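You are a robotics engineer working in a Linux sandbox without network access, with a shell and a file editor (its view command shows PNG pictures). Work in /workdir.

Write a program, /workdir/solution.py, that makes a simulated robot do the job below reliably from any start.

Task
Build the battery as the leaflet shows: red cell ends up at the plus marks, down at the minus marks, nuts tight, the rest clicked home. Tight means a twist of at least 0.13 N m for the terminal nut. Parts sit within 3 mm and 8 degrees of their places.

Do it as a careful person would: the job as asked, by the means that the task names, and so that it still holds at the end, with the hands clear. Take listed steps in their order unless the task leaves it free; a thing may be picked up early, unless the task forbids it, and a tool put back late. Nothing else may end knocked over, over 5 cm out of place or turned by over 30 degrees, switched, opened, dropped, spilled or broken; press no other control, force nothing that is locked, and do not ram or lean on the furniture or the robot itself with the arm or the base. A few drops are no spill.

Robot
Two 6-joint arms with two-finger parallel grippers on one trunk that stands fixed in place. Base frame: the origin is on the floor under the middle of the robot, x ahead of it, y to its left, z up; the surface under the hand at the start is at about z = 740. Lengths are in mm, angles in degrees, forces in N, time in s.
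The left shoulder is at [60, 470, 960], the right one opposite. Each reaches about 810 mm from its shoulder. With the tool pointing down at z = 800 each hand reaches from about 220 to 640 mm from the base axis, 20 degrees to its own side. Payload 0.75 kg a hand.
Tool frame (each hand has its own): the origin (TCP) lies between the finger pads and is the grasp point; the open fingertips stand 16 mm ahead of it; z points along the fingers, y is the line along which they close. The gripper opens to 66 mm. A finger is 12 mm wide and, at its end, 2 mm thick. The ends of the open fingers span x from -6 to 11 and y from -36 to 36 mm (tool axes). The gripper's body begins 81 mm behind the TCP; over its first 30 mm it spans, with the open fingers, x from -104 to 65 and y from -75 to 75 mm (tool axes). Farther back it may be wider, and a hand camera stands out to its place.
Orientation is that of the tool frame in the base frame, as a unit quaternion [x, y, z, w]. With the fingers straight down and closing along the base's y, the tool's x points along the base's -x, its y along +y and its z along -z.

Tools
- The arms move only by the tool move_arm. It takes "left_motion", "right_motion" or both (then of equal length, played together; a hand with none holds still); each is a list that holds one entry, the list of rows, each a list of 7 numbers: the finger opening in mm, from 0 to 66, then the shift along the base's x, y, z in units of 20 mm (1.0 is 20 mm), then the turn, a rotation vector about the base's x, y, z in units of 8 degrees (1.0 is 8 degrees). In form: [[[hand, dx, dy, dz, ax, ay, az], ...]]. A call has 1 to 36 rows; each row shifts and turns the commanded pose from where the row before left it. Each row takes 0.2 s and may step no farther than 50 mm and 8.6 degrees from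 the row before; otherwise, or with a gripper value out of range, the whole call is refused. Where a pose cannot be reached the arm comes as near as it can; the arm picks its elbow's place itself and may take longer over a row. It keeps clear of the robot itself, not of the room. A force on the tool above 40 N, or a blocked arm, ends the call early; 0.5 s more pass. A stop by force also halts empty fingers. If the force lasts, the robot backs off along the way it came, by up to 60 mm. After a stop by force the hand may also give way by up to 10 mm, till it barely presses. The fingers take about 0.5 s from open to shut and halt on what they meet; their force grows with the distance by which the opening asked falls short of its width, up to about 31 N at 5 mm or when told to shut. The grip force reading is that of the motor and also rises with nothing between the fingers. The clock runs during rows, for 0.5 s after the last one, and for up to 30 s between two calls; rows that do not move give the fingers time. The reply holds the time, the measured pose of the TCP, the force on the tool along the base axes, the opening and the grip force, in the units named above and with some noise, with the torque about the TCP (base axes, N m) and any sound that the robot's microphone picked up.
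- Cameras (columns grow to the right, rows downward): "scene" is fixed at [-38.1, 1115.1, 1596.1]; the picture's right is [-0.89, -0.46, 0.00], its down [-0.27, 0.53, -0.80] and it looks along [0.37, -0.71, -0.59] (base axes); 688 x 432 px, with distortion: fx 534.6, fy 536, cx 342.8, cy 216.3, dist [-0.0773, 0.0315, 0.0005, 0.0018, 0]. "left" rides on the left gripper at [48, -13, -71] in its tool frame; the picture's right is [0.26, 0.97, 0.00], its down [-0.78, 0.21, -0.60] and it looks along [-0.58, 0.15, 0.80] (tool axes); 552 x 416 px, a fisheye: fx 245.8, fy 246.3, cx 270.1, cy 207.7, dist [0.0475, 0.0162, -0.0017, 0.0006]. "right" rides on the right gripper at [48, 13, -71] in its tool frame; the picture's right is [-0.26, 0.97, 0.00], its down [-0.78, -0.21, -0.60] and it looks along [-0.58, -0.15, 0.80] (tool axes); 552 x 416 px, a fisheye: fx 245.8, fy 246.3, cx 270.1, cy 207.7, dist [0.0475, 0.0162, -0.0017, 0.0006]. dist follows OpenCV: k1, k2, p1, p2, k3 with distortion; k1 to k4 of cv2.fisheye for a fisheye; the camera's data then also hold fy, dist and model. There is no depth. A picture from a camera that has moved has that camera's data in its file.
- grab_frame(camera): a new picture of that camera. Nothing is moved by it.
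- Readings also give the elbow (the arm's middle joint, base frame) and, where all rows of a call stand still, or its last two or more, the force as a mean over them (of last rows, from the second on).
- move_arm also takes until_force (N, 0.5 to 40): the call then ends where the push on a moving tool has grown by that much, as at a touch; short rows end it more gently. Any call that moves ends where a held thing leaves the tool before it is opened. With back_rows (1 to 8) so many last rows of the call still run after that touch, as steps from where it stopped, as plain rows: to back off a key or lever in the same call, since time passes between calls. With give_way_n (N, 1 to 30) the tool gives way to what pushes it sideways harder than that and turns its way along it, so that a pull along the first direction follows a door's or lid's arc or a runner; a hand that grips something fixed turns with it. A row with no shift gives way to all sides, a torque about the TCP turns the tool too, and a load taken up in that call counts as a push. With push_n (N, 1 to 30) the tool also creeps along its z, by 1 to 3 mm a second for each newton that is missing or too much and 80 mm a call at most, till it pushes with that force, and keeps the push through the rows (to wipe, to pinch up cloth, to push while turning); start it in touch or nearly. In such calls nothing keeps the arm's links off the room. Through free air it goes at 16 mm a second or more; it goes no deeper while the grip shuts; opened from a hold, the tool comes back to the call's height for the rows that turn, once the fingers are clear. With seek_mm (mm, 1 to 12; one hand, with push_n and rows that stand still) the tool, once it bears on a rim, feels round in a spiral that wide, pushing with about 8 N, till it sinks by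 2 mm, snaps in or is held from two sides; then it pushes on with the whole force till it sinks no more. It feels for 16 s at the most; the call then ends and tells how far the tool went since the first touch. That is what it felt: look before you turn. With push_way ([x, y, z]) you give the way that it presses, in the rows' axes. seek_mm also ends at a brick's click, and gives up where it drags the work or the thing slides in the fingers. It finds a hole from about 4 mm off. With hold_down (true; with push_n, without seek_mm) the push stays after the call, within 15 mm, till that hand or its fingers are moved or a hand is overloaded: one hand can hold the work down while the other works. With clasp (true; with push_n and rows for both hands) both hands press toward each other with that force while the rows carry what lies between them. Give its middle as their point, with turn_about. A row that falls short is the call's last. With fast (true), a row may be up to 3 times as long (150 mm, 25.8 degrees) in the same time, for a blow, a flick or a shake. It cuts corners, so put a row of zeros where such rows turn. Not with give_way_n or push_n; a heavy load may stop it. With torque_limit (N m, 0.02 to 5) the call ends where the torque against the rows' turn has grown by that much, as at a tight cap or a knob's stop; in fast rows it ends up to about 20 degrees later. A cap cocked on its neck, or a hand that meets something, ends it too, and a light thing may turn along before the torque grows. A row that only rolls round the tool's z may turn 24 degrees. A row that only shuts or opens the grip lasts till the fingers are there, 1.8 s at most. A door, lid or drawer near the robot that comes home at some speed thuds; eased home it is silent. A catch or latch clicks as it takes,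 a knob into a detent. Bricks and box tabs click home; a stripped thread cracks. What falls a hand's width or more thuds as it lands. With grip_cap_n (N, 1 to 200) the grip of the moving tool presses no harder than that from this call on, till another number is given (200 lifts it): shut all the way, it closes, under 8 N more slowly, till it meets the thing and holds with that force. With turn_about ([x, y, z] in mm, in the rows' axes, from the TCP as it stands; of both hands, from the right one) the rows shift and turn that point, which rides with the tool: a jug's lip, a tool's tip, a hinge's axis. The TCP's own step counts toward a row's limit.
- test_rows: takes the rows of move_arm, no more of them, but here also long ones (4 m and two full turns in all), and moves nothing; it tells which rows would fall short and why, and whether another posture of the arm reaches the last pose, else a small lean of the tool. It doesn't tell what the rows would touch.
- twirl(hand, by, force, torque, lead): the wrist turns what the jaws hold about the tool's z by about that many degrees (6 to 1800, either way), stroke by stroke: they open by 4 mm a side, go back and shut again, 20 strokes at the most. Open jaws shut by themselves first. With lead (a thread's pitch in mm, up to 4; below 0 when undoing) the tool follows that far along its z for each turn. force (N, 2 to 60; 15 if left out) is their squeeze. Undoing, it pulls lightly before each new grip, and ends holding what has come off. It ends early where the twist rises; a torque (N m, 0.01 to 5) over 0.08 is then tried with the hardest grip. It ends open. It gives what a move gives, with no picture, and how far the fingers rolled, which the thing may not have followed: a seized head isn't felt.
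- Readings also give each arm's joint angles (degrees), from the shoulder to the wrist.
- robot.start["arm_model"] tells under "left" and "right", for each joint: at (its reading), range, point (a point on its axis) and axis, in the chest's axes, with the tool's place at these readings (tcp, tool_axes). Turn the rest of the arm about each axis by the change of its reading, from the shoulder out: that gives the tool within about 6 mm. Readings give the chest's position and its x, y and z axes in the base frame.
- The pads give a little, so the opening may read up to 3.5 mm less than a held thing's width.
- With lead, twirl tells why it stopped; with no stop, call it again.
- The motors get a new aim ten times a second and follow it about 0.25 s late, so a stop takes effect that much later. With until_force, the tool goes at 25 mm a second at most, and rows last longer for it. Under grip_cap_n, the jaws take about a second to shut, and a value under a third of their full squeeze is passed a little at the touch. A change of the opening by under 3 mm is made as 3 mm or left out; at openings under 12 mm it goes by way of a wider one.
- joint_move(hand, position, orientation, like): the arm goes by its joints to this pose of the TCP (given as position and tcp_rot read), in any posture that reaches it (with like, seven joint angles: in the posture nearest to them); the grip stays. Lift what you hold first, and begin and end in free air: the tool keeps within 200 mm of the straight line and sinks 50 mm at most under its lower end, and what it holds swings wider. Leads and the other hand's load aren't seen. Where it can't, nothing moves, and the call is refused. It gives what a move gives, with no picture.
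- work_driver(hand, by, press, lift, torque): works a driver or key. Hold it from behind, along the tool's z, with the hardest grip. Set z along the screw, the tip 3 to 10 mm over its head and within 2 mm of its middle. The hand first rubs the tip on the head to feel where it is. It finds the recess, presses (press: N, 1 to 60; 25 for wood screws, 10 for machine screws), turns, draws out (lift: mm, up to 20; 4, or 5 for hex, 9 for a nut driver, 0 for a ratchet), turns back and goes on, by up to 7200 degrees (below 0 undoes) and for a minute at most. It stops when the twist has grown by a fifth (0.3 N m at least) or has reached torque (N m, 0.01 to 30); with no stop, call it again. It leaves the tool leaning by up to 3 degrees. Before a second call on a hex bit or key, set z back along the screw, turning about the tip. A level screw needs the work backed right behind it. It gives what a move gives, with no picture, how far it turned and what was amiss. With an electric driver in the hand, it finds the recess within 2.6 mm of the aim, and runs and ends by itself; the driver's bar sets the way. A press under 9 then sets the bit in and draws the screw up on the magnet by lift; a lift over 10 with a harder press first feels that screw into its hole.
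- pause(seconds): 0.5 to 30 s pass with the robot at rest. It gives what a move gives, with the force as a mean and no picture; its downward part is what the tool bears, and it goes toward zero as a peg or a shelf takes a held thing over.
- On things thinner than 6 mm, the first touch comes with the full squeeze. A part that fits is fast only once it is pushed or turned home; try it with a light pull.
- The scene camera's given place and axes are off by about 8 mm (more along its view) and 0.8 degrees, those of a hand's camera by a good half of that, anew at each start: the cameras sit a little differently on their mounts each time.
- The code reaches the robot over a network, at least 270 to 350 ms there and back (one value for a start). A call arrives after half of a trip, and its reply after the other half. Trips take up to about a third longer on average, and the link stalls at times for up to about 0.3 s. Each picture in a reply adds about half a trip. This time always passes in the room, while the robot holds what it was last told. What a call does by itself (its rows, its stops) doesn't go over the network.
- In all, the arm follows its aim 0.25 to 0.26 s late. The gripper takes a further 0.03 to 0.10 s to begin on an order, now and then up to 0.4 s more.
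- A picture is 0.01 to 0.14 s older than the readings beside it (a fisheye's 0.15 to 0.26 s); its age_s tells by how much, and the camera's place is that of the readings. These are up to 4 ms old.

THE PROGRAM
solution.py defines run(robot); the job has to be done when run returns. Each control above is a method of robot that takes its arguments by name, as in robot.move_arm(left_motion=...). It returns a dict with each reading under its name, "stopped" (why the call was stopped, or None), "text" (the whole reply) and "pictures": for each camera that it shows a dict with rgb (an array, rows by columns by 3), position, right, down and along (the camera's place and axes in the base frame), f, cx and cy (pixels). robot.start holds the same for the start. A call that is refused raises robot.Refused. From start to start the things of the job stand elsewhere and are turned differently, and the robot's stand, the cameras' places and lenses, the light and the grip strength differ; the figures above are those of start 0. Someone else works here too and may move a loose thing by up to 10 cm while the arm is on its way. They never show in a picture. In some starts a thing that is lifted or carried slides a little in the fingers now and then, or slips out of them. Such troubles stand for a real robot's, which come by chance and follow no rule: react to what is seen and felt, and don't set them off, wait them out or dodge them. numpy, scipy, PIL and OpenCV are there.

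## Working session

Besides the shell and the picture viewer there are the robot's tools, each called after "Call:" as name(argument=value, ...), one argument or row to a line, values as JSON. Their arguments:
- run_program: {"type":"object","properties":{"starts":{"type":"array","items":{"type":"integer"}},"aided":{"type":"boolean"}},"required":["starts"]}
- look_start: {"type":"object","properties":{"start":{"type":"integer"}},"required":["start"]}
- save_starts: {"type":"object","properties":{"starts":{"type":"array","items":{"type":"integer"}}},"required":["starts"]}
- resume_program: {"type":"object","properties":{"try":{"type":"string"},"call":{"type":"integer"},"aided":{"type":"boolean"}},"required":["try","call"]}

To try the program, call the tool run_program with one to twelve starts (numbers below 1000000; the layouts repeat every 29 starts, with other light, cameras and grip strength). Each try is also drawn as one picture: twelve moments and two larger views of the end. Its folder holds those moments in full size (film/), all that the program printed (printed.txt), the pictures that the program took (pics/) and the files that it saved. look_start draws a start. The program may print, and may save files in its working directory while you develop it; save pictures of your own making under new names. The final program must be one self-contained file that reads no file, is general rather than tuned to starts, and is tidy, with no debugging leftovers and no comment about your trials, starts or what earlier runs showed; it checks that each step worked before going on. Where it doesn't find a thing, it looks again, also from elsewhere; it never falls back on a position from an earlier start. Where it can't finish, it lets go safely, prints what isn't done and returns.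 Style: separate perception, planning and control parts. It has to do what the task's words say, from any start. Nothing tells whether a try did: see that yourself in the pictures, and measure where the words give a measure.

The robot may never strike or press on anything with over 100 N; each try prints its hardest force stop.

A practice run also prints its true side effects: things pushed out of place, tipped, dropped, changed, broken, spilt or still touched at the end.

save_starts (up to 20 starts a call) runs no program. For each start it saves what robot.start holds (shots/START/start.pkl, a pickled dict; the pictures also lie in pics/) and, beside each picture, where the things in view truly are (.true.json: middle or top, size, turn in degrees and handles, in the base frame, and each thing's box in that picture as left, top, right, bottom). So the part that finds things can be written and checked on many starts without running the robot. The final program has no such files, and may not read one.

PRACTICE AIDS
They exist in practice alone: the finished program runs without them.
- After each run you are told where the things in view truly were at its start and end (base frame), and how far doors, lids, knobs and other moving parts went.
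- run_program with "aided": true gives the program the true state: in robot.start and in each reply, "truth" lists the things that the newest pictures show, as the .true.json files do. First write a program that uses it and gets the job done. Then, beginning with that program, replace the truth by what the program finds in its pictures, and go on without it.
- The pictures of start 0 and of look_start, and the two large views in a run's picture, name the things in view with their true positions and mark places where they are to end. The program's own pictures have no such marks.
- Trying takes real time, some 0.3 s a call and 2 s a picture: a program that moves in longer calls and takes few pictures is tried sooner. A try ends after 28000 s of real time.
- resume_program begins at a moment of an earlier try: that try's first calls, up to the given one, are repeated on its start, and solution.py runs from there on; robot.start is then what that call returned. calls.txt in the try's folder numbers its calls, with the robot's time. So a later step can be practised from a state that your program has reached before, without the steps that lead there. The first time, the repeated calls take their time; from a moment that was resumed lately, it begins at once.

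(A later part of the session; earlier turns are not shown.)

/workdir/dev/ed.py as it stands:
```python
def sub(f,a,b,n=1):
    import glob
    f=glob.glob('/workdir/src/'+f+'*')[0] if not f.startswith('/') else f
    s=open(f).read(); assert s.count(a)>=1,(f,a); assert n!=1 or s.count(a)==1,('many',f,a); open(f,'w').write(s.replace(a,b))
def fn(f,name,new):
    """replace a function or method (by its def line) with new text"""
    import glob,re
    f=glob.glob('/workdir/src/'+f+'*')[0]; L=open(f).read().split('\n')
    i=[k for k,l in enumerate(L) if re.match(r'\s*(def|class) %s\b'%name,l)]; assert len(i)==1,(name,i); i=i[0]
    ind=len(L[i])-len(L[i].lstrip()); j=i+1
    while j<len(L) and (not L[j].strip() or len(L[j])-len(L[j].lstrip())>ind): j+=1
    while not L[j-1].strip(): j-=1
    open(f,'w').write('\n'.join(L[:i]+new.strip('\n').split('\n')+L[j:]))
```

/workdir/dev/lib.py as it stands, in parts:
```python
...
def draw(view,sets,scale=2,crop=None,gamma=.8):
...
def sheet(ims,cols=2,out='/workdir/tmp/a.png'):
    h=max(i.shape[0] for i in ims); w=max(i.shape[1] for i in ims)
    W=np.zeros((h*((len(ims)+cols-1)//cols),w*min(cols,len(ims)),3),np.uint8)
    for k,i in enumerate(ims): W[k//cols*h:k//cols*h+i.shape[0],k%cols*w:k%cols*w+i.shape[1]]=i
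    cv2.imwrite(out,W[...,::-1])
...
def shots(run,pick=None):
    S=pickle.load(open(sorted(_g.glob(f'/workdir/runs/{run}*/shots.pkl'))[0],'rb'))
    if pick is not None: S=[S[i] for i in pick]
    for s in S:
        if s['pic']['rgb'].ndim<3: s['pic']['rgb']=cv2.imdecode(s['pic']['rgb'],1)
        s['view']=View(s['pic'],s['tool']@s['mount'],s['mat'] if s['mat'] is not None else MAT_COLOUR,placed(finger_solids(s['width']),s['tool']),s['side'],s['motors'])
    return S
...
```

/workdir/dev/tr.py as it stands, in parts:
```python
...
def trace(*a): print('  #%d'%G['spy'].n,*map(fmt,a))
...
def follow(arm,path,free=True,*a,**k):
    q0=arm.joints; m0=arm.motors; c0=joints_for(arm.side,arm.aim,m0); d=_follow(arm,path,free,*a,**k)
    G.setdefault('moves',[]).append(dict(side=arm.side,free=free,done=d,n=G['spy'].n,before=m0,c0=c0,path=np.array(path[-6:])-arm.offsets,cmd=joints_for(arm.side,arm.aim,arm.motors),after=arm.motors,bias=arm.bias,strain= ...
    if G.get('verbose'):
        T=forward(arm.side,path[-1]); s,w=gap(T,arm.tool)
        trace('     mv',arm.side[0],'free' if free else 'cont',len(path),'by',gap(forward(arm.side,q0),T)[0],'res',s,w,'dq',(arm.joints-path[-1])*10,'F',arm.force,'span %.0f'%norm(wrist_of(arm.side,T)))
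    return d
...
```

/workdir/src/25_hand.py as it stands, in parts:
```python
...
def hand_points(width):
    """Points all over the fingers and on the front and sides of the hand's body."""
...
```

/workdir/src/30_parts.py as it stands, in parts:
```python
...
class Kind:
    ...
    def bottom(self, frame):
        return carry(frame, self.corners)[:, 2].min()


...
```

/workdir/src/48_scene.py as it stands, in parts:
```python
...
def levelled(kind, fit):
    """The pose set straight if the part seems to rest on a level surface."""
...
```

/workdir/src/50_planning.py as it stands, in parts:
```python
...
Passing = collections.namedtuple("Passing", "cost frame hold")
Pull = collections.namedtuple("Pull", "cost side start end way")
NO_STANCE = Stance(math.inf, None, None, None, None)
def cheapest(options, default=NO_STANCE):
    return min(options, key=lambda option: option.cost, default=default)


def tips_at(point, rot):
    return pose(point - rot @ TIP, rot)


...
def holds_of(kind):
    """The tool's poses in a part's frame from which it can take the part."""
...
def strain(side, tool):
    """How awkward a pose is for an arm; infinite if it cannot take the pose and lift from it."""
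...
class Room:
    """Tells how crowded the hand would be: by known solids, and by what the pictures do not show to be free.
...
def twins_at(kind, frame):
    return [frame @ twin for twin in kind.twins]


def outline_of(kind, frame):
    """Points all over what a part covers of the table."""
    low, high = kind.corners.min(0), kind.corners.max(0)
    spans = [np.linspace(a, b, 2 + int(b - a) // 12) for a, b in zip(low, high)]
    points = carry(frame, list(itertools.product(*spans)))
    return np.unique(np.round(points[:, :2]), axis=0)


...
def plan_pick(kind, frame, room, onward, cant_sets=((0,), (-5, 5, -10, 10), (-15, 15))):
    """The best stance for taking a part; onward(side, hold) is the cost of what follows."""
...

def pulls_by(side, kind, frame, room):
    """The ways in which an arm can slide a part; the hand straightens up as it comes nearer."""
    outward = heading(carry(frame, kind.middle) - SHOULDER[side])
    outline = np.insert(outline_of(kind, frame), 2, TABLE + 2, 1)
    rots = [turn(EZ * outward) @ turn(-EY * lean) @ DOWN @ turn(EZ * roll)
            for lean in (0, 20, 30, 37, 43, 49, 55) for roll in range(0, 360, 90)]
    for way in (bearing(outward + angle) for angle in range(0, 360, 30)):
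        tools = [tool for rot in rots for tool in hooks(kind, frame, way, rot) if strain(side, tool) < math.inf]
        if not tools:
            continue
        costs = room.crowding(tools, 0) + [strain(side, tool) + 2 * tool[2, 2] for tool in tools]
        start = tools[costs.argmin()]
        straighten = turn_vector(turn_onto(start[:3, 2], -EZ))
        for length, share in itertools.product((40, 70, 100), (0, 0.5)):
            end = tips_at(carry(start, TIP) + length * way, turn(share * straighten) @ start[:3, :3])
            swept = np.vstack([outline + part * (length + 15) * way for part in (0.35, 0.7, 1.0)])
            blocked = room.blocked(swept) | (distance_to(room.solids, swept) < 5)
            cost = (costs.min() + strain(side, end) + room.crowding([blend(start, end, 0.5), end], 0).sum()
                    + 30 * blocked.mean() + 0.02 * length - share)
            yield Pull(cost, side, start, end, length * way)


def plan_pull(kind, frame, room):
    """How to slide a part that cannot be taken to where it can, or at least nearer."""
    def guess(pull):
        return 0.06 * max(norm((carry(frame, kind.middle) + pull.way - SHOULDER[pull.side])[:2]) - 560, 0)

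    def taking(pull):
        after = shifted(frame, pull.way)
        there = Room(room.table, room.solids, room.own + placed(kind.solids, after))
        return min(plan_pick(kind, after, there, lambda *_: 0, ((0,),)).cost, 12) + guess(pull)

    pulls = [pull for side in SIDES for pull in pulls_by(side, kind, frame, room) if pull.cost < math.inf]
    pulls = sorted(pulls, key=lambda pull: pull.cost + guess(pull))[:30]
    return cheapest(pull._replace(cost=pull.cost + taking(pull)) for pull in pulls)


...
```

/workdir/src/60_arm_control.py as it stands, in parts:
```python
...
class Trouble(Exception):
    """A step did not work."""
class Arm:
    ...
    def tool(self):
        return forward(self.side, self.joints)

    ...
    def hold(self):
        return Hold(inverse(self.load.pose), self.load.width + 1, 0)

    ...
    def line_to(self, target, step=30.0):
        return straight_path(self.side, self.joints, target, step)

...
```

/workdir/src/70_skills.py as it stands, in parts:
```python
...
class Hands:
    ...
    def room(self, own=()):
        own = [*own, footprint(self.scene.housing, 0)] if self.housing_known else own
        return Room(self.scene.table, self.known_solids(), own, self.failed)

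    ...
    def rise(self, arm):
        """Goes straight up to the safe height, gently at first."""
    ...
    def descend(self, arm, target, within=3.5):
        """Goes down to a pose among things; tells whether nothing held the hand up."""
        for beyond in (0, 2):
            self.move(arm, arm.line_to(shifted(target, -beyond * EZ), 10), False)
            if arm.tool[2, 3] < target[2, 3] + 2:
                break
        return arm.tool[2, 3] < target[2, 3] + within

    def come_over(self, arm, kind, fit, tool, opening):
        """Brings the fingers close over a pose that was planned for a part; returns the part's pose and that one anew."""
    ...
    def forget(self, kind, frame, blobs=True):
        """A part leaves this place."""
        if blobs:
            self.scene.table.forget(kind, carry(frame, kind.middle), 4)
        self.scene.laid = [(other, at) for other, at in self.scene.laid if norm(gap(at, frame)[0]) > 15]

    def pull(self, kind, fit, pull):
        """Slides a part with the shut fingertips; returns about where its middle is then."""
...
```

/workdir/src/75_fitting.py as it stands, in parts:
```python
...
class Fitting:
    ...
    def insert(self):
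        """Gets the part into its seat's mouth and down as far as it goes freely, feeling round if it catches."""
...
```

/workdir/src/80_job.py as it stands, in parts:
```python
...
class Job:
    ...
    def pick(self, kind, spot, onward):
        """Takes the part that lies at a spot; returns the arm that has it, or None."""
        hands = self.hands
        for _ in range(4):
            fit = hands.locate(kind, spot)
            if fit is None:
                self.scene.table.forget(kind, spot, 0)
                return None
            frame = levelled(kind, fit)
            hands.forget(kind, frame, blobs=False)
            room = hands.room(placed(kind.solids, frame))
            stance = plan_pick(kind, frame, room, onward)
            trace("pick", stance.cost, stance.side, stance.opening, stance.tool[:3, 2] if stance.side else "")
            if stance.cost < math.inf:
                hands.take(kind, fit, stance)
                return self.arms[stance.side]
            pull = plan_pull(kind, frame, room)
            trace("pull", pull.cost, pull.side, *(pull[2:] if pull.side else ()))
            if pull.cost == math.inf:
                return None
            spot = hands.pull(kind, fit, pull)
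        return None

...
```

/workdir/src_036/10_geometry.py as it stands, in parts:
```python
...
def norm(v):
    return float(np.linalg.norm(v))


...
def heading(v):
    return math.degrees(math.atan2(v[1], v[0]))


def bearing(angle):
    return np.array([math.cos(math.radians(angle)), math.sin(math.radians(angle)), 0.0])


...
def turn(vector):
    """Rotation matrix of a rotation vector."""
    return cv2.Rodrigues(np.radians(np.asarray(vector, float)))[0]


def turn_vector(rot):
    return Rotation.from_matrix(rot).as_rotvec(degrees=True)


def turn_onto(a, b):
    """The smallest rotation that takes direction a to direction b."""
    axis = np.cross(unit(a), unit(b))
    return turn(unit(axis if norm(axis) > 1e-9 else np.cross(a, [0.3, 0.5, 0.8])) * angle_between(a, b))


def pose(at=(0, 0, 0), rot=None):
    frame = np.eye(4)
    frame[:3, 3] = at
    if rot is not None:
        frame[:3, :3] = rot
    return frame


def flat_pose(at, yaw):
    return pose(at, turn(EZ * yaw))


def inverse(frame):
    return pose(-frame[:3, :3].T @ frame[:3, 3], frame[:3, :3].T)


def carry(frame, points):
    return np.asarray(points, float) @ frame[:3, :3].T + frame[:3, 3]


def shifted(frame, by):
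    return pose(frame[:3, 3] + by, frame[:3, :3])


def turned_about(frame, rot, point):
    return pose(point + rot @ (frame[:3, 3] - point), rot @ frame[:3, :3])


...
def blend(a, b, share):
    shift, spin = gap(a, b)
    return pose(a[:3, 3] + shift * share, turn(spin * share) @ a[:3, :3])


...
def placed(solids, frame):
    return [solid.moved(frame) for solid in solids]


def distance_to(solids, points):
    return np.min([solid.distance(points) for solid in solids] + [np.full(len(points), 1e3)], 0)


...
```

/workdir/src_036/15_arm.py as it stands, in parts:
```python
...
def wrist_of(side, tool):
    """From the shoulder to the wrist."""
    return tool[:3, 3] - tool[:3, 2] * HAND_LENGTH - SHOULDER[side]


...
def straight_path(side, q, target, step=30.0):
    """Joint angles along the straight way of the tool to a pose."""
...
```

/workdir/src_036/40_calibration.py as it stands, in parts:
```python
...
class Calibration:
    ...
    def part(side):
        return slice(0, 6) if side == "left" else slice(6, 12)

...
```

```bash
cd /workdir/dev; cat > e1.py <<'EOF'
from ed import *
sub('50','Pull = collections.namedtuple("Pull", "cost side start end way")','Push = collections.namedtuple("Push", "cost side start end after")')
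fn('50','hooks','''
def slid(kind, frame, point, way):
    """Where a part ends up when one of its points is pushed along a way."""
    for step in [way / 8] * 8:
        lever = (point - carry(frame, kind.middle)) * [1, 1, 0]
        spin = np.cross(lever, step) / (0.6 * kind.radius**2 + lever @ lever)
        frame, point = shifted(turned_about(frame, turn(np.degrees(spin)), point), step), point + step
    return frame


def hooks(kind, frame, way):
    """Places for the shut fingertips that slide a part one way: in one of its holes, or close behind it."""
    if kind is SPACER:
        return carry(frame, [(x - BLOCK_MIDDLE, y, 3) for x, y in HOLES])
    middle = np.array([*carry(frame, kind.middle)[:2], TABLE + min(kind.middle[2], 12)])
    solids, places = placed(kind.solids, frame), []
    for aside in np.array((-0.7, -0.33, 0, 0.33, 0.7) if kind.is_long else (0,)) * kind.radius:
        line = middle + np.cross(EZ, way) * aside + np.outer(np.arange(-kind.radius - 14, kind.radius), way)
        distances = distance_to(solids, line)
        met = np.argmax(distances < 0)
        if met >= 12 and distances[met - 12] > 9:
            places.append(line[met - 12])
    return places
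''')
fn('50','pulls_by','''
def pushes_by(side, kind, frame, room):
    """The ways in which an arm can slide a part; the hand straightens up as it comes nearer."""
    outward = heading(carry(frame, kind.middle) - SHOULDER[side])
    solids = placed(kind.solids, frame) * (kind is not SPACER)
    rots = [turn(EZ * outward) @ turn(-EY * lean) @ DOWN @ turn(EZ * roll)
            for lean in (0, 20, 30, 37, 43, 49, 55) for roll in range(0, 360, 90)]
    for way in (bearing(outward + angle) for angle in range(0, 360, 20)):
        for place in hooks(kind, frame, way):
            tools = [tips_at(place, rot) for rot in rots if strain(side, tips_at(place, rot)) < math.inf]
            tools = [tool for tool in tools if distance_to(solids, carry(tool, hand_points(0))).min() > 3]
            if tools:
                costs = room.crowding(tools, 0) + [strain(side, tool) + 2 * tool[2, 2] for tool in tools]
                start = tools[costs.argmin()]
                straighten = turn_vector(turn_onto(start[:3, 2], -EZ))
                for length, share in itertools.product((40, 70, 100), (0, 0.5)):
                    end = tips_at(place + length * way, turn(share * straighten) @ start[:3, :3])
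                    after = slid(kind, frame, place + 10 * way * bool(solids), (length - 8) * way)
                    yield Push(costs.min() + strain(side, end) + 0.02 * length - share, side, start, end, after)


def remoteness(kind, frame):
    """By how much an arm has to stretch beyond its ease for the nearest hold on a part."""
    tools = [shifted(twin @ hold.tool, -TABLE * EZ) for twin in twins_at(kind, frame)[::2] for hold in holds_of(kind)]
    spans = [norm(wrist_of(side, tool) + TABLE * EZ) for tool in filter(fits_over_table, tools) for side in SIDES]
    return max(min(spans, default=0) - 550, 0)
''')
fn('50','plan_pull','''
def plan_push(kind, frame, room):
    """How to slide a part that cannot be taken to where it can, or at least nearer."""
    def full_cost(push):
        swept = np.vstack([outline_of(kind, blend(frame, push.after, share)) for share in (0.4, 0.8, 1.2)])
        swept = np.insert(swept, 2, TABLE + 2, 1)
        blocked = room.blocked(swept) | (distance_to(room.solids, swept) < 5) | (swept[:, 0] > LEAFLET_FOOT + 60)
        there = Room(room.table, room.solids, room.own + placed(kind.solids, push.after))
        taking = plan_pick(kind, push.after, there, lambda *_: 0, ((0,),)).cost
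        if taking == math.inf and remoteness(kind, push.after) > remoteness(kind, frame) - 10:
            return math.inf
        crowding = room.crowding([blend(push.start, push.end, 0.5), push.end], 0).sum()
        return push.cost + crowding + 40 * blocked.mean() + min(taking, 12)

    pushes = [push._replace(cost=push.cost + 0.12 * remoteness(kind, push.after))
              for side in SIDES for push in pushes_by(side, kind, frame, room) if push.cost < math.inf]
    return cheapest(push._replace(cost=full_cost(push)) for push in sorted(pushes, key=lambda push: push.cost)[:60])
''')
fn('70','pull','''
    def push(self, kind, fit, push):
        """Slides a part with the shut fingertips."""
        arm = self.arms[push.side]
        self.failed.append(push.start)
        frame, start = self.come_over(arm, kind, fit, push.start, 0)
        down = self.descend(arm, start, 1.5)
        trace("hooked", gap(start, arm.tool)[0], arm.force)
        if not down and kind is not SPACER:
            raise Trouble(f"something is in the way at the {kind.name}")
        path = [arm.joints] * 2 + arm.line_to(start @ inverse(push.start) @ push.end, 5)
        arm.follow(path, False, 0, (0 if down else -4) * EZ)
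        trace("pushed", gap(start, arm.tool)[0], arm.force)
        self.rise(arm)
        self.forget(kind, frame)
''')
sub('80','''            pull = plan_pull(kind, frame, room)
            trace("pull", pull.cost, pull.side, *(pull[2:] if pull.side else ()))
            if pull.cost == math.inf:
                return None
            spot = hands.pull(kind, fit, pull)
''','''            push = plan_push(kind, frame, room)
            trace("push", push.cost, push.side, *((carry(push.start, TIP), push.start[:3, 2], carry(push.end, TIP), push.after[:3, 3], heading(push.after[:3, 0])) if push.side else ()))
            if push.cost == math.inf:
                return None
            hands.push(kind, fit, push)
            spot = carry(push.after, kind.middle)
''')
EOF
python e1.py; cat > t_pull.py <<'EOF'
from tr import *
import gzip
def st(run,n): return pickle.load(gzip.open(f'/workdir/runs/{run}/state_{n}.pkl.gz'))
for run,n,si,kind in (('039_start14',848,214,COVER),('039_start14',848,232,COVER),('039_start13',969,238,FUSE)):
    job=st(run,n); S=pickle.load(open(f'/workdir/runs/{run}/shots.pkl','rb')); F=S[si]['fits'][-1][2]
    frame=levelled(kind,Fit(F,VIEW_SPREAD)); frame=shifted(frame,max(TABLE-kind.bottom(frame),0)*EZ)
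    h=job.hands; room=h.room(placed(kind.solids,frame))
    print(run,carry(frame,kind.middle),heading(frame[:3,0]),'remote',remoteness(kind,frame))
    t=time.time(); p=plan_push(kind,frame,room); print('  push %.1f'%p.cost,p.side,*([carry(p.start,TIP),p.start[:3,2],p.start[:3,0],carry(p.end,TIP),p.end[:3,2],p.after[:3,3],heading(p.after[:3,0]),remoteness(kind,p.after)] if p.side else []),'%.1fs'%(time.time()-t))
EOF
python t_pull.py
```

```text
039_start14 [ 694.34 -155.98  756.1 ] 105.41177602974126 remote 145.23031230460106
  push 10.5 right [ 690.26 -226.23  752.  ] [ 0.54  0.27 -0.8 ] [-0.72 -0.35 -0.6 ] [ 631.   -145.67  752.  ] [ 0.54  0.27 -0.8 ] [ 680.97 -107.3   741.1 ] 60.26250926722215 25.526866638317415 1.2s
039_start14 [ 721.96 -199.59  755.67] 106.9066218266071 remote 162.00325732409328
  push 44.6 right [ 715.91 -271.67  752.  ] [ 0.56  0.23 -0.8 ] [-0.74 -0.3  -0.6 ] [ 694.74 -173.93  752.  ] [ 0.56  0.23 -0.8 ] [ 727.96 -118.9   740.67] 82.00912354828222 118.82797958595904 0.7s
039_start13 [254.11 -98.49 744.5 ] 170.45364786338925 remote 0
  push inf None 0.1s
```

```bash
cd /workdir/dev; cat > e1.py <<'EOF'
from ed import *
sub('50','Push = collections.namedtuple("Push", "cost side start end after")','Push = collections.namedtuple("Push", "cost side tools frames")')
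fn('50','slid','''
def slide_step(kind, frame, point, step):
    """The motion of a part while one of its points is pushed by a short step."""
    lever = (point - carry(frame, kind.middle)) * [1, 1, 0]
    spin = np.cross(lever, step) / (0.6 * kind.radius**2 + lever @ lever)
    return shifted(turned_about(pose(), turn(np.degrees(spin)), point), step)
''')
sub('50','distances[met - 12] > 9:','distances[met - 12] > 10:')
fn('50','pushes_by','''
def pushes_by(side, kind, frame, room):
    """The ways in which an arm can slide a part. The fingertips follow its turn, and straighten up as they come nearer."""
    outward = heading(carry(frame, kind.middle) - SHOULDER[side])
    solids = placed(kind.solids, frame) * (kind is not SPACER)
    rots = [turn(EZ * outward) @ turn(-EY * lean) @ DOWN @ turn(EZ * roll)
            for lean in (0, 20, 30, 37, 43, 49, 55) for roll in range(0, 360, 90)]
    for way in (bearing(outward + angle) for angle in range(0, 360, 15)):
        for place in hooks(kind, frame, way):
            tools = [tips_at(place, rot) for rot in rots if strain(side, tips_at(place, rot)) < math.inf]
            tools = [tool for tool in tools if distance_to(solids, carry(tool, hand_points(0))).min() > 3]
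            if not tools:
                continue
            costs = room.crowding(tools, 0) + [strain(side, tool) + 2 * tool[2, 2] for tool in tools]
            start, step = tools[costs.argmin()], slide_step(kind, frame, place + 11 * way, 10 * way)
            straighten = turn_vector(turn_onto(start[:3, 2], -EZ))
            for count, share in itertools.product((3, 5, 7, 9), (0, 0.5)):
                motions = list(itertools.accumulate([pose()] + [step] * count, np.matmul))
                path = [tips_at(carry(motion, place + 7 * way), turn(share * k / count * straighten) @ start[:3, :3])
                        for k, motion in enumerate(motions)]
                cost = costs.min() + max(strain(side, tool) for tool in path[1::2]) + 0.2 * count - share
                yield Push(cost, side, [start] + path, [motion @ frame for motion in motions])
''')
fn('50','plan_push','''
def plan_push(kind, frame, room):
    """How to slide a part that cannot be taken to where it can, or at least nearer."""
    def full_cost(push):
        after = push.frames[-1]
        there = Room(room.table, room.solids, room.own + placed(kind.solids, after))
        taking = plan_pick(kind, after, there, lambda *_: 0, ((0,),)).cost
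        if taking == math.inf and remoteness(kind, after) > remoteness(kind, frame) - 10:
            return math.inf
        swept = np.insert(np.vstack([outline_of(kind, each) for each in push.frames[1::2]]), 2, TABLE + 2, 1)
        blocked = room.blocked(swept) | (distance_to(room.solids, swept) < 5)
        return push.cost + room.crowding(push.tools[2::2], 0).max() + 60 * blocked.mean() + min(taking, 12)

    pushes = [push._replace(cost=push.cost + 0.12 * remoteness(kind, push.frames[-1]))
              for side in SIDES for push in pushes_by(side, kind, frame, room) if push.cost < math.inf]
    return cheapest(push._replace(cost=full_cost(push)) for push in sorted(pushes, key=lambda push: push.cost)[:60])
''')
fn('70','push','''
    def push(self, kind, fit, push):
        """Slides a part with the shut fingertips."""
        arm = self.arms[push.side]
        self.failed.append(push.tools[0])
        frame, start = self.come_over(arm, kind, fit, push.tools[0], 0)
        down = self.descend(arm, start, 1.5)
        trace("hooked", gap(start, arm.tool)[0], arm.force)
        if not down and kind is not SPACER:
            raise Trouble(f"something is in the way at the {kind.name}")
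        path = [arm.joints] * 2
        for tool in push.tools[1:]:
            path += straight_path(arm.side, path[-1], start @ inverse(push.tools[0]) @ tool)
        arm.follow(path, False, 2, (0 if down else -4) * EZ)
        trace("pushed", gap(start, arm.tool)[0], arm.force)
        self.rise(arm)
        self.forget(kind, frame)
''')
sub('80','*((carry(push.start, TIP), push.start[:3, 2], carry(push.end, TIP), push.after[:3, 3], heading(push.after[:3, 0])) if push.side else ()))','*((carry(push.tools[0], TIP), push.tools[0][:3, 2], carry(push.tools[-1], TIP), push.frames[-1][:3, 3], heading(push.frames[-1][:3, 0])) if push.side else ()))')
sub('80','carry(push.after, kind.middle)','carry(push.frames[-1], kind.middle)')
EOF
python e1.py; cat > t_pull.py <<'EOF'
from tr import *
import gzip
def st(run,n): return pickle.load(gzip.open(f'/workdir/runs/{run}/state_{n}.pkl.gz'))
def show(kind,frame,room):
    print(carry(frame,kind.middle),heading(frame[:3,0]),'remote',remoteness(kind,frame))
    t=time.time(); p=plan_push(kind,frame,room); print('  push %.1f'%p.cost,p.side,*([carry(p.tools[0],TIP),p.tools[0][:3,2],p.tools[0][:3,0],carry(p.tools[-1],TIP),p.tools[-1][:3,2],p.frames[-1][:3,3],heading(p.frames[-1][:3,0]),remoteness(kind,p.frames[-1])] if p.side else []),'%.1fs'%(time.time()-t))
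    return p
for run,n,si,kind in (('039_start14',848,214,COVER),('039_start14',848,232,COVER),('039_start13',969,238,FUSE)):
    job=st(run,n); S=pickle.load(open(f'/workdir/runs/{run}/shots.pkl','rb')); F=S[si]['fits'][-1][2]
    frame=levelled(kind,Fit(F,VIEW_SPREAD)); frame=shifted(frame,max(TABLE-kind.bottom(frame),0)*EZ)
    h=job.hands; room=h.room(placed(kind.solids,frame)); show(kind,frame,room)
class Free:
    def free(s,p): return np.ones(len(p),bool)
for kind,at,rel in ((COVER,(689,-164),78),(COVER,(653,-70),63),(COVER,(653,-70),90),(COVER,(739,-232),90),(SPACER,(619,24),-58),(SPACER,(619,24),90),(HOUSING,(612,57),-77),(HOUSING,(612,24),90),(DISC,(700,-100),0),(CAP,(700,-100),45),(CAP,(740,-100),45),(FUSE,(680,-100),45)):
    frame=flat_pose((*at,TABLE),rel+heading(np.array([*at,0])-SHOULDER['left' if at[1]>0 else 'right']))@kind.rests[0][0]
    room=Room(Free(),[],placed(kind.solids,frame)); print(kind.name,'pick',plan_pick(kind,frame,room,lambda *_:0).cost); show(kind,frame,room)
EOF
python t_pull.py
```

```text
[ 694.34 -155.98  756.1 ] 105.41177602974126 remote 145.23031230460106
  push 27.7 right [ 695.07 -224.81  752.  ] [ 0.61  0.3  -0.73] [-0.44  0.9  -0.  ] [ 655.23 -159.8   752.  ] [ 0.33  0.16 -0.93] [ 689.59 -106.16  741.1 ] 76.27352848203002 70.35233166903242 1.3s
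[ 721.96 -199.59  755.67] 106.9066218266071 remote 162.00325732409328
  push 40.7 right [ 718.96 -269.89  752.  ] [ 0.56  0.23 -0.8 ] [-0.74 -0.3  -0.6 ] [ 697.62 -239.68  752.  ] [ 0.56  0.23 -0.8 ] [ 718.32 -177.93  740.67] 94.75043525764482 134.03805321065124 0.9s
[254.11 -98.49 744.5 ] 170.45364786338925 remote 0
  push inf None 0.1s
cover pick inf
[ 689. -164.  755.] 103.94229548987167 remote 134.40972036371397
  push 26.1 right [ 698.03 -230.96  752.  ] [ 0.54  0.26 -0.8 ] [-0.72 -0.35 -0.6 ] [ 666.77 -139.59  752.  ] [ 0.54  0.26 -0.8 ] [680.88 -80.29 740.  ] 84.93727205218963 93.78045882844947 0.7s
cover pick inf
[653. -70. 755.] 97.001092355026 remote 105.80398986342266
  push 25.1 right [ 653.87 -137.56  752.  ] [ 0.5   0.34 -0.8 ] [-0.66 -0.45 -0.6 ] [ 642.45 -102.37  752.  ] [ 0.5   0.34 -0.8 ] [650.58 -41.96 740.  ] 90.66608454246533 95.54241673793831 0.4s
cover pick inf
[653. -70. 755.] 124.00109235502599 remote 79.52697982281563
  push 21.1 right [ 673.01 -137.52  752.  ] [ 0.5   0.34 -0.8 ] [-0.66 -0.45 -0.6 ] [635.43 -70.51 752.  ] [ 0.5   0.34 -0.8 ] [634.73  -6.73 740.  ] 110.01770547086271 49.36640341433588 0.2s
cover pick inf
[ 739. -232.  755.] 109.31635281950415 remote 169.51875607857824
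  push 38.5 right [ 696.8  -175.62  752.  ] [ 0.57  0.2  -0.8 ] [-0.75 -0.26 -0.6 ] [ 728.1  -245.78  752.  ] [ 0.57  0.2  -0.8 ] [ 778.83 -284.45  740.  ] 123.2997397036674 156.42081175214253 0.2s
spacer pick inf
[619.   24.  746.5] -96.5847319316771 remote 75.81600297958141
  push 4.3 left [610.83  65.31 743.  ] [ 0.47 -0.38 -0.8 ] [-0.62 -0.78  0.  ] [516.86  81.45 743.  ] [ 0.25 -0.2  -0.95] [555.19  55.2  740.  ] -59.29271093482282 0 2.7s
spacer pick 5.467789655873714
[619.   24.  746.5] 51.41526806832291 remote 26.64548346143158
  push 5.6 right [583.95   0.67 743.  ] [ 0.45  0.4  -0.8 ] [ 0.66 -0.75  0.  ] [495.72 -39.58 743.  ] [ 0.24  0.21 -0.95] [539.29 -17.01 740.  ] 46.170199404696795 0 2.6s
housing pick 4.894444163203561
[612.  57. 786.] -113.80340997100213 remote 0
  push 6.2 right [574.94 -37.78 752.  ] [ 0.44  0.42 -0.8 ] [-0.58 -0.55 -0.6 ] [576.22  -0.8  752.  ] [ 0.44  0.42 -0.8 ] [619.11  84.21 740.  ] -117.7797477243783 0 1.3s
housing pick 5.558289582277504
[612.  24. 786.] 51.06279357240377 remote 18.718563672340224
  push 7.6 right [549.07 -55.97 752.  ] [ 0.37  0.33 -0.87] [-0.65 -0.58 -0.5 ] [561.   -20.95 752.  ] [ 0.37  0.33 -0.87] [626.69  47.98 740.  ] 47.0864558190276 15.656687149687514 1.0s
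disc pick inf
[ 700.  -100.   745.5] 30.033280435995138 remote 50.87211408328335
  push inf None 0.0s
cap pick inf
[ 700. -100.  748.] 75.03328043599514 remote 102.39525587445291
  push inf None 0.0s
cap pick inf
[ 740. -100.  748.] 73.55139187296018 remote 136.85318965961562
  push inf None 0.0s
fuse pick inf
[ 680.  -100.   744.5] 75.82766229986804 remote 83.70063559928008
  push inf None 0.0s
```

```bash
cd /workdir/dev; cat > e1.py <<'EOF'
from ed import *
fn('50','hooks','''
def hooks(kind, frame, way):
    """Places for the shut fingertips that slide a part one way: in one of its holes, or close behind it."""
    if kind is SPACER:
        return carry(frame, [(x - BLOCK_MIDDLE, y, 3) for x, y in HOLES])
    middle = np.array([*carry(frame, kind.middle)[:2], TABLE + min(kind.middle[2], 12)])
    solids, across, places = placed(kind.solids, frame), np.cross(EZ, way), []
    for aside in np.linspace(-0.75, 0.75, 15) * kind.radius if kind.is_long else (0,):
        line = middle + across * aside + np.outer(np.arange(-kind.radius - 14, kind.radius), way)
        distances = distance_to(solids, line)
        met = np.argmax(distances < 0)
        broad = distance_to(solids, line[met] + 5 * way + np.outer((-5, 5), across)).max() < 0
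        if broad and distances[met - 12] > 9.3:
            places.append(line[met - 12])
    return places
''')
sub('50','for way in (bearing(outward + angle) for angle in range(0, 360, 15)):','for way in (bearing(heading(frame[:3, 1]) + angle) for angle in range(0, 360, 30)):')
EOF
python e1.py; python t_pull.py | head -17
```

```text
[ 694.34 -155.98  756.1 ] 105.41177602974126 remote 145.23031230460106
  push 33.9 right [ 692.31 -226.21  752.  ] [ 0.54  0.27 -0.8 ] [-0.72 -0.35 -0.6 ] [ 683.07 -190.39  752.  ] [ 0.54  0.27 -0.8 ] [ 693.42 -127.63  741.1 ] 99.55237551536149 134.86440876927236 1.7s
[ 721.96 -199.59  755.67] 106.9066218266071 remote 162.00325732409328
  push 49.3 right [ 721.76 -269.85  752.  ] [ 0.56  0.23 -0.8 ] [-0.74 -0.3  -0.6 ] [ 707.83 -214.63  752.  ] [ 0.56  0.23 -0.8 ] [ 720.81 -152.37  740.67] 97.14095430264076 148.57867731538477 1.5s
[254.11 -98.49 744.5 ] 170.45364786338925 remote 0
  push inf None 0.1s
cover pick inf
[ 689. -164.  755.] 103.94229548987167 remote 134.40972036371397
  push 20.3 right [ 695.5  -230.19  752.  ] [ 0.54  0.26 -0.8 ] [-0.44  0.9  -0.  ] [ 647.08 -147.94  752.  ] [ 0.54  0.26 -0.8 ] [681.92 -97.67 740.  ] 67.68420578531963 45.297844565612195 1.1s
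cover pick inf
[653. -70. 755.] 97.001092355026 remote 105.80398986342266
  push 20.6 right [ 651.45 -136.49  752.  ] [ 0.5   0.34 -0.8 ] [-0.66 -0.45 -0.6 ] [616.25 -68.79 752.  ] [ 0.5   0.34 -0.8 ] [650.1  -17.85 740.  ] 68.80035591815225 52.181946702077994 1.0s
cover pick inf
[653. -70. 755.] 124.00109235502599 remote 79.52697982281563
  push 14.9 right [ 664.89 -141.51  752.  ] [ 0.5   0.34 -0.8 ] [-0.56  0.83 -0.  ] [660.04 -84.72 752.  ] [ 0.5   0.34 -0.8 ] [645.11 -20.92 740.  ] 127.14785205595349 40.69396776170947 0.7s
cover pick inf
[ 739. -232.  755.] 109.31635281950415 remote 169.51875607857824
```

```bash
cd /workdir/dev; python - <<'EOF'
from tr import *
import json,glob
for s in (14,27):
    T={}
    for f in glob.glob(f'/workdir/shots/{s}/pics/*.true.json'):
        for t in json.load(open(f))['things']: T[t['name']+str(np.round(t['centre']))]=t
    for t in T.values():
        if 'cell' not in t['name'] or 'holder' in t['name']: print(s,t['name'],t['centre'],t['size'],t['yaw'])
S=shots('039_start14',[213,214])
sheet([draw(s['view'],[],1.4) for s in S],2)
EOF
```

```text
14 battery housing [349.0, 144.0, 786.0] [182.0, 55.0, 92.0] 99.0
14 copper contact disc [477.0, 146.0, 746.0] [45.0, 45.0, 11.0] 39.0
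14 copper contact disc [594.0, -243.0, 746.0] [45.0, 45.0, 11.0] -65.0
14 terminal nut [474.0, -44.0, 747.0] [19.0, 19.0, 14.0] 175.0
14 terminal nut [367.0, -96.0, 747.0] [19.0, 19.0, 14.0] -126.0
14 battery cover [689.0, -164.0, 755.0] [112.0, 55.0, 30.0] 104.0
14 balance board [497.0, -218.0, 762.0] [8.0, 32.0, 42.0] -90.0
27 battery housing [595.0, 161.0, 786.0] [182.0, 55.0, 92.0] -131.0
27 copper contact disc [428.0, 212.0, 746.0] [45.0, 45.0, 11.0] -70.0
27 copper contact disc [634.0, -193.0, 746.0] [45.0, 45.0, 11.0] -105.0
27 terminal nut [403.0, -47.0, 747.0] [19.0, 19.0, 14.0] -151.0
27 terminal nut [379.0, -110.0, 747.0] [19.0, 19.0, 14.0] 51.0
27 battery cover [653.0, -70.0, 755.0] [112.0, 55.0, 30.0] 97.0
27 balance board [512.0, -197.0, 762.0] [8.0, 32.0, 42.0] -94.0
```

View /workdir/tmp/a.png

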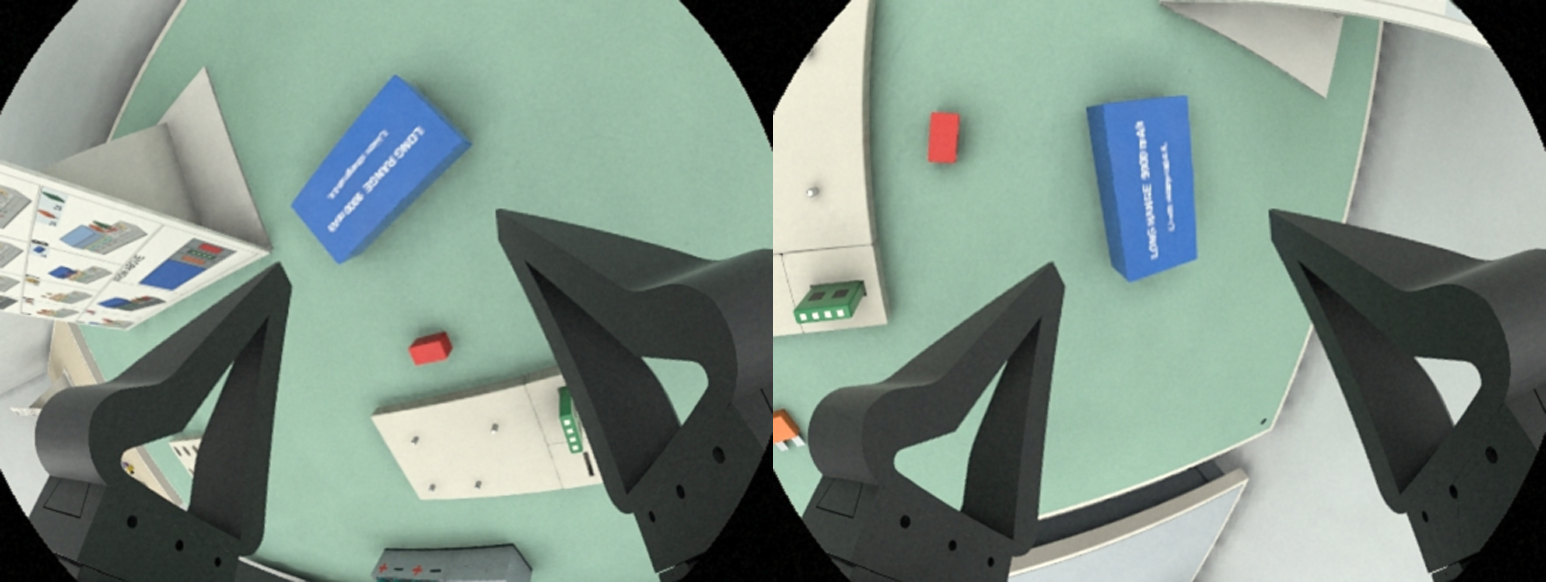

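```bash
cd /workdir/dev; cat > t_pull2.py <<'EOF'
from tr import *
import gzip
def st(run,n): return pickle.load(gzip.open(f'/workdir/runs/{run}/state_{n}.pkl.gz'))
run,n,si,kind='039_start14',848,214,COVER
job=st(run,n); S=pickle.load(open(f'/workdir/runs/{run}/shots.pkl','rb')); F=S[si]['fits'][-1][2]
frame=levelled(kind,Fit(F,VIEW_SPREAD)); frame=shifted(frame,max(TABLE-kind.bottom(frame),0)*EZ)
h=job.hands; room=h.room(placed(kind.solids,frame))
P=[p for p in pushes_by('right',kind,frame,room) if p.cost<math.inf]
print(len(P))
R=[]
for p in P:
    swept = np.insert(np.vstack([outline_of(kind, each) for each in p.frames[1::2]]), 2, TABLE + 2, 1)
    R.append((p.cost+0.12*remoteness(kind,p.frames[-1]),p,room.blocked(swept).mean(),room.crowding(p.tools[2::2], 0).max()))
for c,p,b,cr in sorted(R,key=lambda r:r[0]+r[2]*60+r[3])[:14]+sorted(R,key=lambda r:r[0])[:6]:
    print('%.1f own %.1f blocked %.2f crowd %.1f'%(c,p.cost,b,cr),carry(p.tools[0],TIP)[:2],carry(p.tools[-1],TIP)[:2],p.tools[0][2,2].round(2),p.frames[-1][:2,3],round(heading(p.frames[-1][:3,0])),round(remoteness(kind,p.frames[-1])))
xs,ys=np.arange(560,800,10),np.arange(20,-340,-10)
for x in xs[::-1]: print(x,''.join('#' if b else '.' for b in room.blocked(np.array([(x,y,TABLE+2) for y in ys],float))))
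EOF
python t_pull2.py; cat ../src/45_survey.py
```

```text
63
17.6 own 1.4 blocked 0.05 crowd 1.6 [ 692.31 -226.21] [ 683.07 -190.39] -0.8 [ 693.42 -127.63] 100 135
17.4 own 1.9 blocked 0.05 crowd 1.6 [ 692.31 -226.21] [ 679.82 -170.65] -0.8 [ 694.42 -108.75] 96 129
17.5 own 2.5 blocked 0.05 crowd 1.6 [ 692.31 -226.21] [ 677.92 -150.74] -0.8 [696.71 -89.97] 92 125
17.6 own 2.2 blocked 0.08 crowd 0.0 [ 655.69 -156.02] [ 682.64 -130.7 ] -0.8 [ 714.29 -143.41] 92 128
19.3 own 2.7 blocked 0.03 crowd 1.6 [ 698.94 -224.38] [ 689.52 -188.61] -0.8 [ 691.16 -126.91] 101 138
16.7 own 2.3 blocked 0.09 crowd 0.8 [ 653.6  -148.35] [ 680.69 -123.18] -0.8 [ 711.83 -144.94] 90 120
19.4 own 3.3 blocked 0.04 crowd 1.6 [ 698.94 -224.38] [ 685.63 -168.99] -0.8 [ 690.19 -107.44] 99 134
18.1 own 3.3 blocked 0.07 crowd 1.6 [ 692.31 -226.21] [ 677.38 -130.74] -0.8 [700.26 -71.4 ] 88 123
19.6 own 3.8 blocked 0.05 crowd 1.6 [ 698.94 -224.38] [ 682.67 -149.2 ] -0.8 [690.13 -87.94] 96 132
18.6 own 2.4 blocked 0.08 crowd 0.8 [ 649.28 -139.88] [ 685.24 -131.24] -0.8 [ 719.09 -156.64] 94 135
19.5 own 2.2 blocked 0.08 crowd 0.0 [ 651.1  -146.51] [ 687.02 -137.65] -0.8 [ 721.11 -154.92] 96 144
21.8 own 4.8 blocked 0.00 crowd 2.4 [ 705.56 -222.56] [ 695.94 -186.83] -0.8 [ 688.76 -126.7 ] 103 142
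23.0 own 8.3 blocked 0.00 crowd 1.6 [ 712.19 -220.73] [ 686.41 -127.22] -0.8 [670.42 -69.22] 105 122
19.3 own 2.5 blocked 0.09 crowd 0.0 [ 644.01 -114.47] [ 679.58 -124.64] -0.8 [ 716.76 -170.41] 97 140
16.7 own 2.3 blocked 0.09 crowd 0.8 [ 653.6  -148.35] [ 680.69 -123.18] -0.8 [ 711.83 -144.94] 90 120
17.4 own 1.9 blocked 0.05 crowd 1.6 [ 692.31 -226.21] [ 679.82 -170.65] -0.8 [ 694.42 -108.75] 96 129
17.5 own 2.5 blocked 0.05 crowd 1.6 [ 692.31 -226.21] [ 677.92 -150.74] -0.8 [696.71 -89.97] 92 125
17.6 own 1.4 blocked 0.05 crowd 1.6 [ 692.31 -226.21] [ 683.07 -190.39] -0.8 [ 693.42 -127.63] 100 135
17.6 own 2.2 blocked 0.08 crowd 0.0 [ 655.69 -156.02] [ 682.64 -130.7 ] -0.8 [ 714.29 -143.41] 92 128
18.1 own 3.3 blocked 0.07 crowd 1.6 [ 692.31 -226.21] [ 677.38 -130.74] -0.8 [700.26 -71.4 ] 88 123
790 ##...##.............................
780 #####...............................
770 #####...............................
760 #####...............................
750 ####.#..............................
740 ######..............###.............
730 ######...........###................
720 ######........##....................
710 ######..............................
700 ######..............................
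690 ....................................
680 ....................................
670 ....................................
660 ....................................
650 ....................................
640 ....................................
630 ....................................
620 ....................................
610 ....................................
600 ....................................
590 ....................................
580 ..............##....................
570 ..............###...................
560 ....................................
# ======================================================================================
# PERCEPTION 5: what lies where on the table, and where there is room
# ======================================================================================

TABLE_X, TABLE_Y = (185.0, 800.0), (-640.0, 680.0)
TALLEST = 105
# Nothing of a colour stands higher than this above the table
COLOUR_HEIGHTS = {"teal": 76, "red": 76, "green": 46, "yellow": 38, "blue": 33, "orange": 26, "white": 16, "mat": 0}
Blob = collections.namedtuple("Blob", "colour pixel size on_mat whole")


class Glance:
    """What is kept of a picture: its coloured blobs and, for each pixel, how high the thing there can be."""

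    def __init__(self, view, known=()):
        masks = {colour: (likeness(view.hsv, colour) > 0.5).astype(np.uint8) for colour in [*COLOUR_HEIGHTS, "slate"]}
        heights = np.full(view.rgb.shape[:2], TALLEST, np.uint8)
        for colour, height in COLOUR_HEIGHTS.items():
            heights[masks[colour] > 0] = height
        self.heights = cv2.dilate(cv2.medianBlur(heights, 5), np.ones((3, 3), np.uint8))
        hidden = cv2.morphologyEx((view.hsv[2] < 0.24).astype(np.uint8), cv2.MORPH_OPEN, np.ones((13, 13), np.uint8))
        self.blobs = [blob for colour, mask in masks.items() if colour not in ("white", "mat")
                      for blob in self.find_blobs(colour, mask, masks["mat"], hidden)]
        if self.blobs and known:
            floor = view.on_level([blob.pixel for blob in self.blobs], TABLE)
            behind = np.any([solid.hides(view.eye[:3, 3], floor, 4) for solid in known], 0)
            self.blobs = list(itertools.compress(self.blobs, ~behind))
        self.view = view.without_picture()

    @staticmethod
    def find_blobs(colour, mask, mat, hidden):
        if colour == "slate":
            mask = cv2.morphologyEx(mask, cv2.MORPH_OPEN, np.ones((2, 2), np.uint8))
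        joined = cv2.morphologyEx(mask, cv2.MORPH_CLOSE, np.ones((5, 5) if colour == "slate" else (3, 3), np.uint8))
        count, labels, stats, middles = cv2.connectedComponentsWithStats(joined)
        for label in range(1, count):
            x, y, w, h, size = stats[label]
            if size >= 14:
                window = np.s_[max(y - 6, 0):y + h + 6, max(x - 6, 0):x + w + 6]
                blob = (labels[window] == label).astype(np.uint8)
                rim = cv2.dilate(blob, np.ones((11, 11), np.uint8)) > blob
                cut = min(x, y) < 2 or x + w > mask.shape[1] - 2 or y + h > mask.shape[0] - 2
                yield Blob(colour, middles[label], size, mat[window][rim].mean() > 0.1,
                           not cut and hidden[window][rim].mean() < 0.06)

    def shows_free(self, points):
        pixels = self.view.project(points)
        columns, rows = np.clip(np.round(pixels).astype(int), 0, self.view.size - 1).T
        return self.view.inside(pixels) & (points[:, 2] - TABLE > self.heights[rows, columns])

    def spots(self, mark):
        """Each blob that suits a mark, with its place and the uncertainty of that."""
        for blob in self.blobs:
            if blob.colour == mark.colour:
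                at = self.view.on_level([blob.pixel], TABLE + mark.height)[0]
                ray = at - self.view.eye[:3, 3]
                area = blob.size * (norm(ray) / self.view.focal[0])**2
                if (TABLE_X[0] < at[0] < TABLE_X[1] and TABLE_Y[0] < at[1] < TABLE_Y[1] and -ray[2] > 0.45 * norm(ray)
                        and mark.least * (1 if blob.whole else 0.4) < area < mark.most):
                    yield blob, at, (4 + 0.02 * norm(ray)**2 / -ray[2] + 0.1 * math.sqrt(area)) * (2 - blob.whole)


class Table:
    """All glances at the table so far."""

    def __init__(self):
        self.glances = []

    def free(self, points):
        """Which points some picture shows to be in free air."""
        free = points[:, 2] - TABLE > TALLEST
        for glance in reversed(self.glances):
            if free.all():
                break
            free[~free] = glance.shows_free(points[~free])
        return free

    def candidates(self, kind):
        """Places where such a part seems to lie, with how well the pictures agree on each, best first."""
        found = []
        for rank, mark in enumerate(kind.marks):
            spots = sorted(((spread, index, blob, at) for index, glance in enumerate(self.glances)
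                            for blob, at, spread in glance.spots(mark)), key=lambda spot: spot[0])
            while spots:
                near = [norm(at - spots[0][3]) < spots[0][0] + spread for spread, _, _, at in spots]
                group = list(itertools.compress(spots, near))
                spots = [spot for spot, taken in zip(spots, near) if not taken]
                at = np.average([spot[3] for spot in group], 0, [spot[0]**-2 for spot in group])
                seen = {spot[1] for spot in group}
                against = [index for index, glance in enumerate(self.glances)
                           if index not in seen and glance.shows_free(at[None] - mark.height * 0.4 * EZ)[0]]
                votes = min(len(seen), 3) + any(spot[2].on_mat for spot in group) - 1.5 * rank
                found.append((votes - min(len(against), 3), at))
        return sorted(found, key=lambda candidate: -candidate[0])

    def forget(self, kind, at, radius):
        for glance, mark in itertools.product(self.glances, kind.marks):
            gone = [id(blob) for blob, place, spread in glance.spots(mark) if norm((place - at)[:2]) < radius + spread]
            glance.blobs = [blob for blob in glance.blobs if id(blob) not in gone]
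```

```bash
cd /workdir/dev; cat > e1.py <<'EOF'
from ed import *
sub('50','TABLE + min(kind.middle[2], 12)])','TABLE + min(1.3 * kind.middle[2], 19)])')
sub('50','np.arange(-kind.radius - 14, kind.radius)','np.arange(-kind.radius - 20, kind.radius)')
sub('50','''distances[met - 12] > 9.3:
            places.append(line[met - 12])''','''distances[met - 16] > 12.5:
            places.append(line[met - 16])''')
sub('50','''    solids = placed(kind.solids, frame) * (kind is not SPACER)
''','''    solids, slack = ([], 7) if kind is SPACER else (placed(kind.solids, frame), 9)
''')
sub('50','place + 11 * way, 10 * way)','place + (slack + 6) * way, 10 * way)')
sub('50','place + 7 * way','place + slack * way')
sub('50','''        blocked = room.blocked(swept) | (distance_to(room.solids, swept) < 5)
''','''        blocked = room.blocked(swept) & (distance_to(room.own, swept) > 18) | (distance_to(room.solids, swept) < 5)
''')
sub('50','60 * blocked.mean()','2 * blocked.sum()')
EOF
python e1.py; python t_pull.py | head -17; python t_pull2.py | head -12
```

```text
[ 694.34 -155.98  756.1 ] 105.41177602974126 remote 145.23031230460106
  push 24.5 right [ 705.38 -224.79  759.  ] [ 0.54  0.27 -0.8 ] [-0.72 -0.35 -0.6 ] [ 652.34 -142.98  759.  ] [ 0.54  0.27 -0.8 ] [685.56 -89.85 741.1 ] 69.15368632518918 54.71082408348036 2.3s
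[ 721.96 -199.59  755.67] 106.9066218266071 remote 162.00325732409328
  push 45.9 right [ 734.8  -268.08  759.  ] [ 0.56  0.23 -0.8 ] [-0.74 -0.3  -0.6 ] [ 706.89 -240.81  759.  ] [ 0.56  0.23 -0.8 ] [ 713.82 -178.54  740.67] 94.82059192508976 129.72086778189805 2.1s
[254.11 -98.49 744.5 ] 170.45364786338925 remote 0
  push inf None 0.1s
cover pick inf
[ 689. -164.  755.] 103.94229548987167 remote 134.40972036371397
  push 19.7 right [ 698.27 -233.07  759.  ] [ 0.54  0.26 -0.8 ] [-0.72 -0.35 -0.6 ] [ 647.34 -149.92  759.  ] [ 0.54  0.26 -0.8 ] [681.92 -97.67 740.  ] 67.68420578531972 45.297844565612195 1.2s
cover pick inf
[653. -70. 755.] 97.001092355026 remote 105.80398986342266
  push 20.4 right [ 653.86 -139.68  759.  ] [ 0.5   0.34 -0.8 ] [-0.66 -0.45 -0.6 ] [616.55 -70.77 759.  ] [ 0.5   0.34 -0.8 ] [650.1  -17.85 740.  ] 68.80035591815225 52.181946702077994 1.2s
cover pick inf
[653. -70. 755.] 124.00109235502599 remote 79.52697982281563
  push 9.5 right [ 698.5  -125.15  759.  ] [ 0.57  0.38 -0.73] [-0.56  0.83 -0.  ] [640.13 -45.25 759.  ] [ 0.57  0.38 -0.73] [594.71  -2.24 740.  ] 130.25108585341965 0 1.1s
cover pick inf
[ 739. -232.  755.] 109.31635281950415 remote 169.51875607857824
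97
10.1 own 3.6 blocked 0.01 crowd 2.4 [ 705.38 -224.79] [ 652.34 -142.98] -0.8 [685.56 -89.85] 69 55
11.3 own 3.2 blocked 0.01 crowd 2.4 [ 705.38 -224.79] [ 658.4  -162.07] -0.8 [ 683.84 -104.82] 77 68
13.7 own 4.8 blocked 0.00 crowd 0.8 [ 713.06 -222.7 ] [ 664.66 -160.86] -0.8 [ 678.21 -100.73] 81 74
12.6 own 5.2 blocked 0.00 crowd 3.2 [ 713.06 -222.7 ] [ 657.31 -142.23] -0.8 [678.01 -84.17] 74 62
13.0 own 2.8 blocked 0.01 crowd 2.4 [ 705.38 -224.79] [ 667.08 -180.13] -0.8 [ 684.25 -119.87] 85 86
15.3 own 4.4 blocked 0.00 crowd 0.8 [ 713.06 -222.7 ] [ 674.2  -178.47] -0.8 [ 680.41 -117.14] 88 91
15.3 own 2.4 blocked 0.02 crowd 1.6 [ 705.38 -224.79] [ 678.2 -196.8] -0.8 [ 686.75 -134.72] 93 108
17.4 own 4.0 blocked 0.00 crowd 0.8 [ 713.06 -222.7 ] [ 685.79 -194.8 ] -0.8 [ 684.57 -133.17] 95 111
18.2 own 1.6 blocked 0.03 crowd 0.0 [ 700.   -228.24] [ 689.91 -190.57] -0.8 [ 691.16 -126.91] 101 138
19.0 own 7.3 blocked 0.01 crowd 0.8 [ 720.73 -220.61] [ 681.23 -176.89] -0.8 [ 675.91 -115.48] 91 97
20.1 own 3.1 blocked 0.00 crowd 0.0 [ 706.63 -226.41] [ 696.4  -188.78] -0.8 [ 688.76 -126.7 ] 103 142
```

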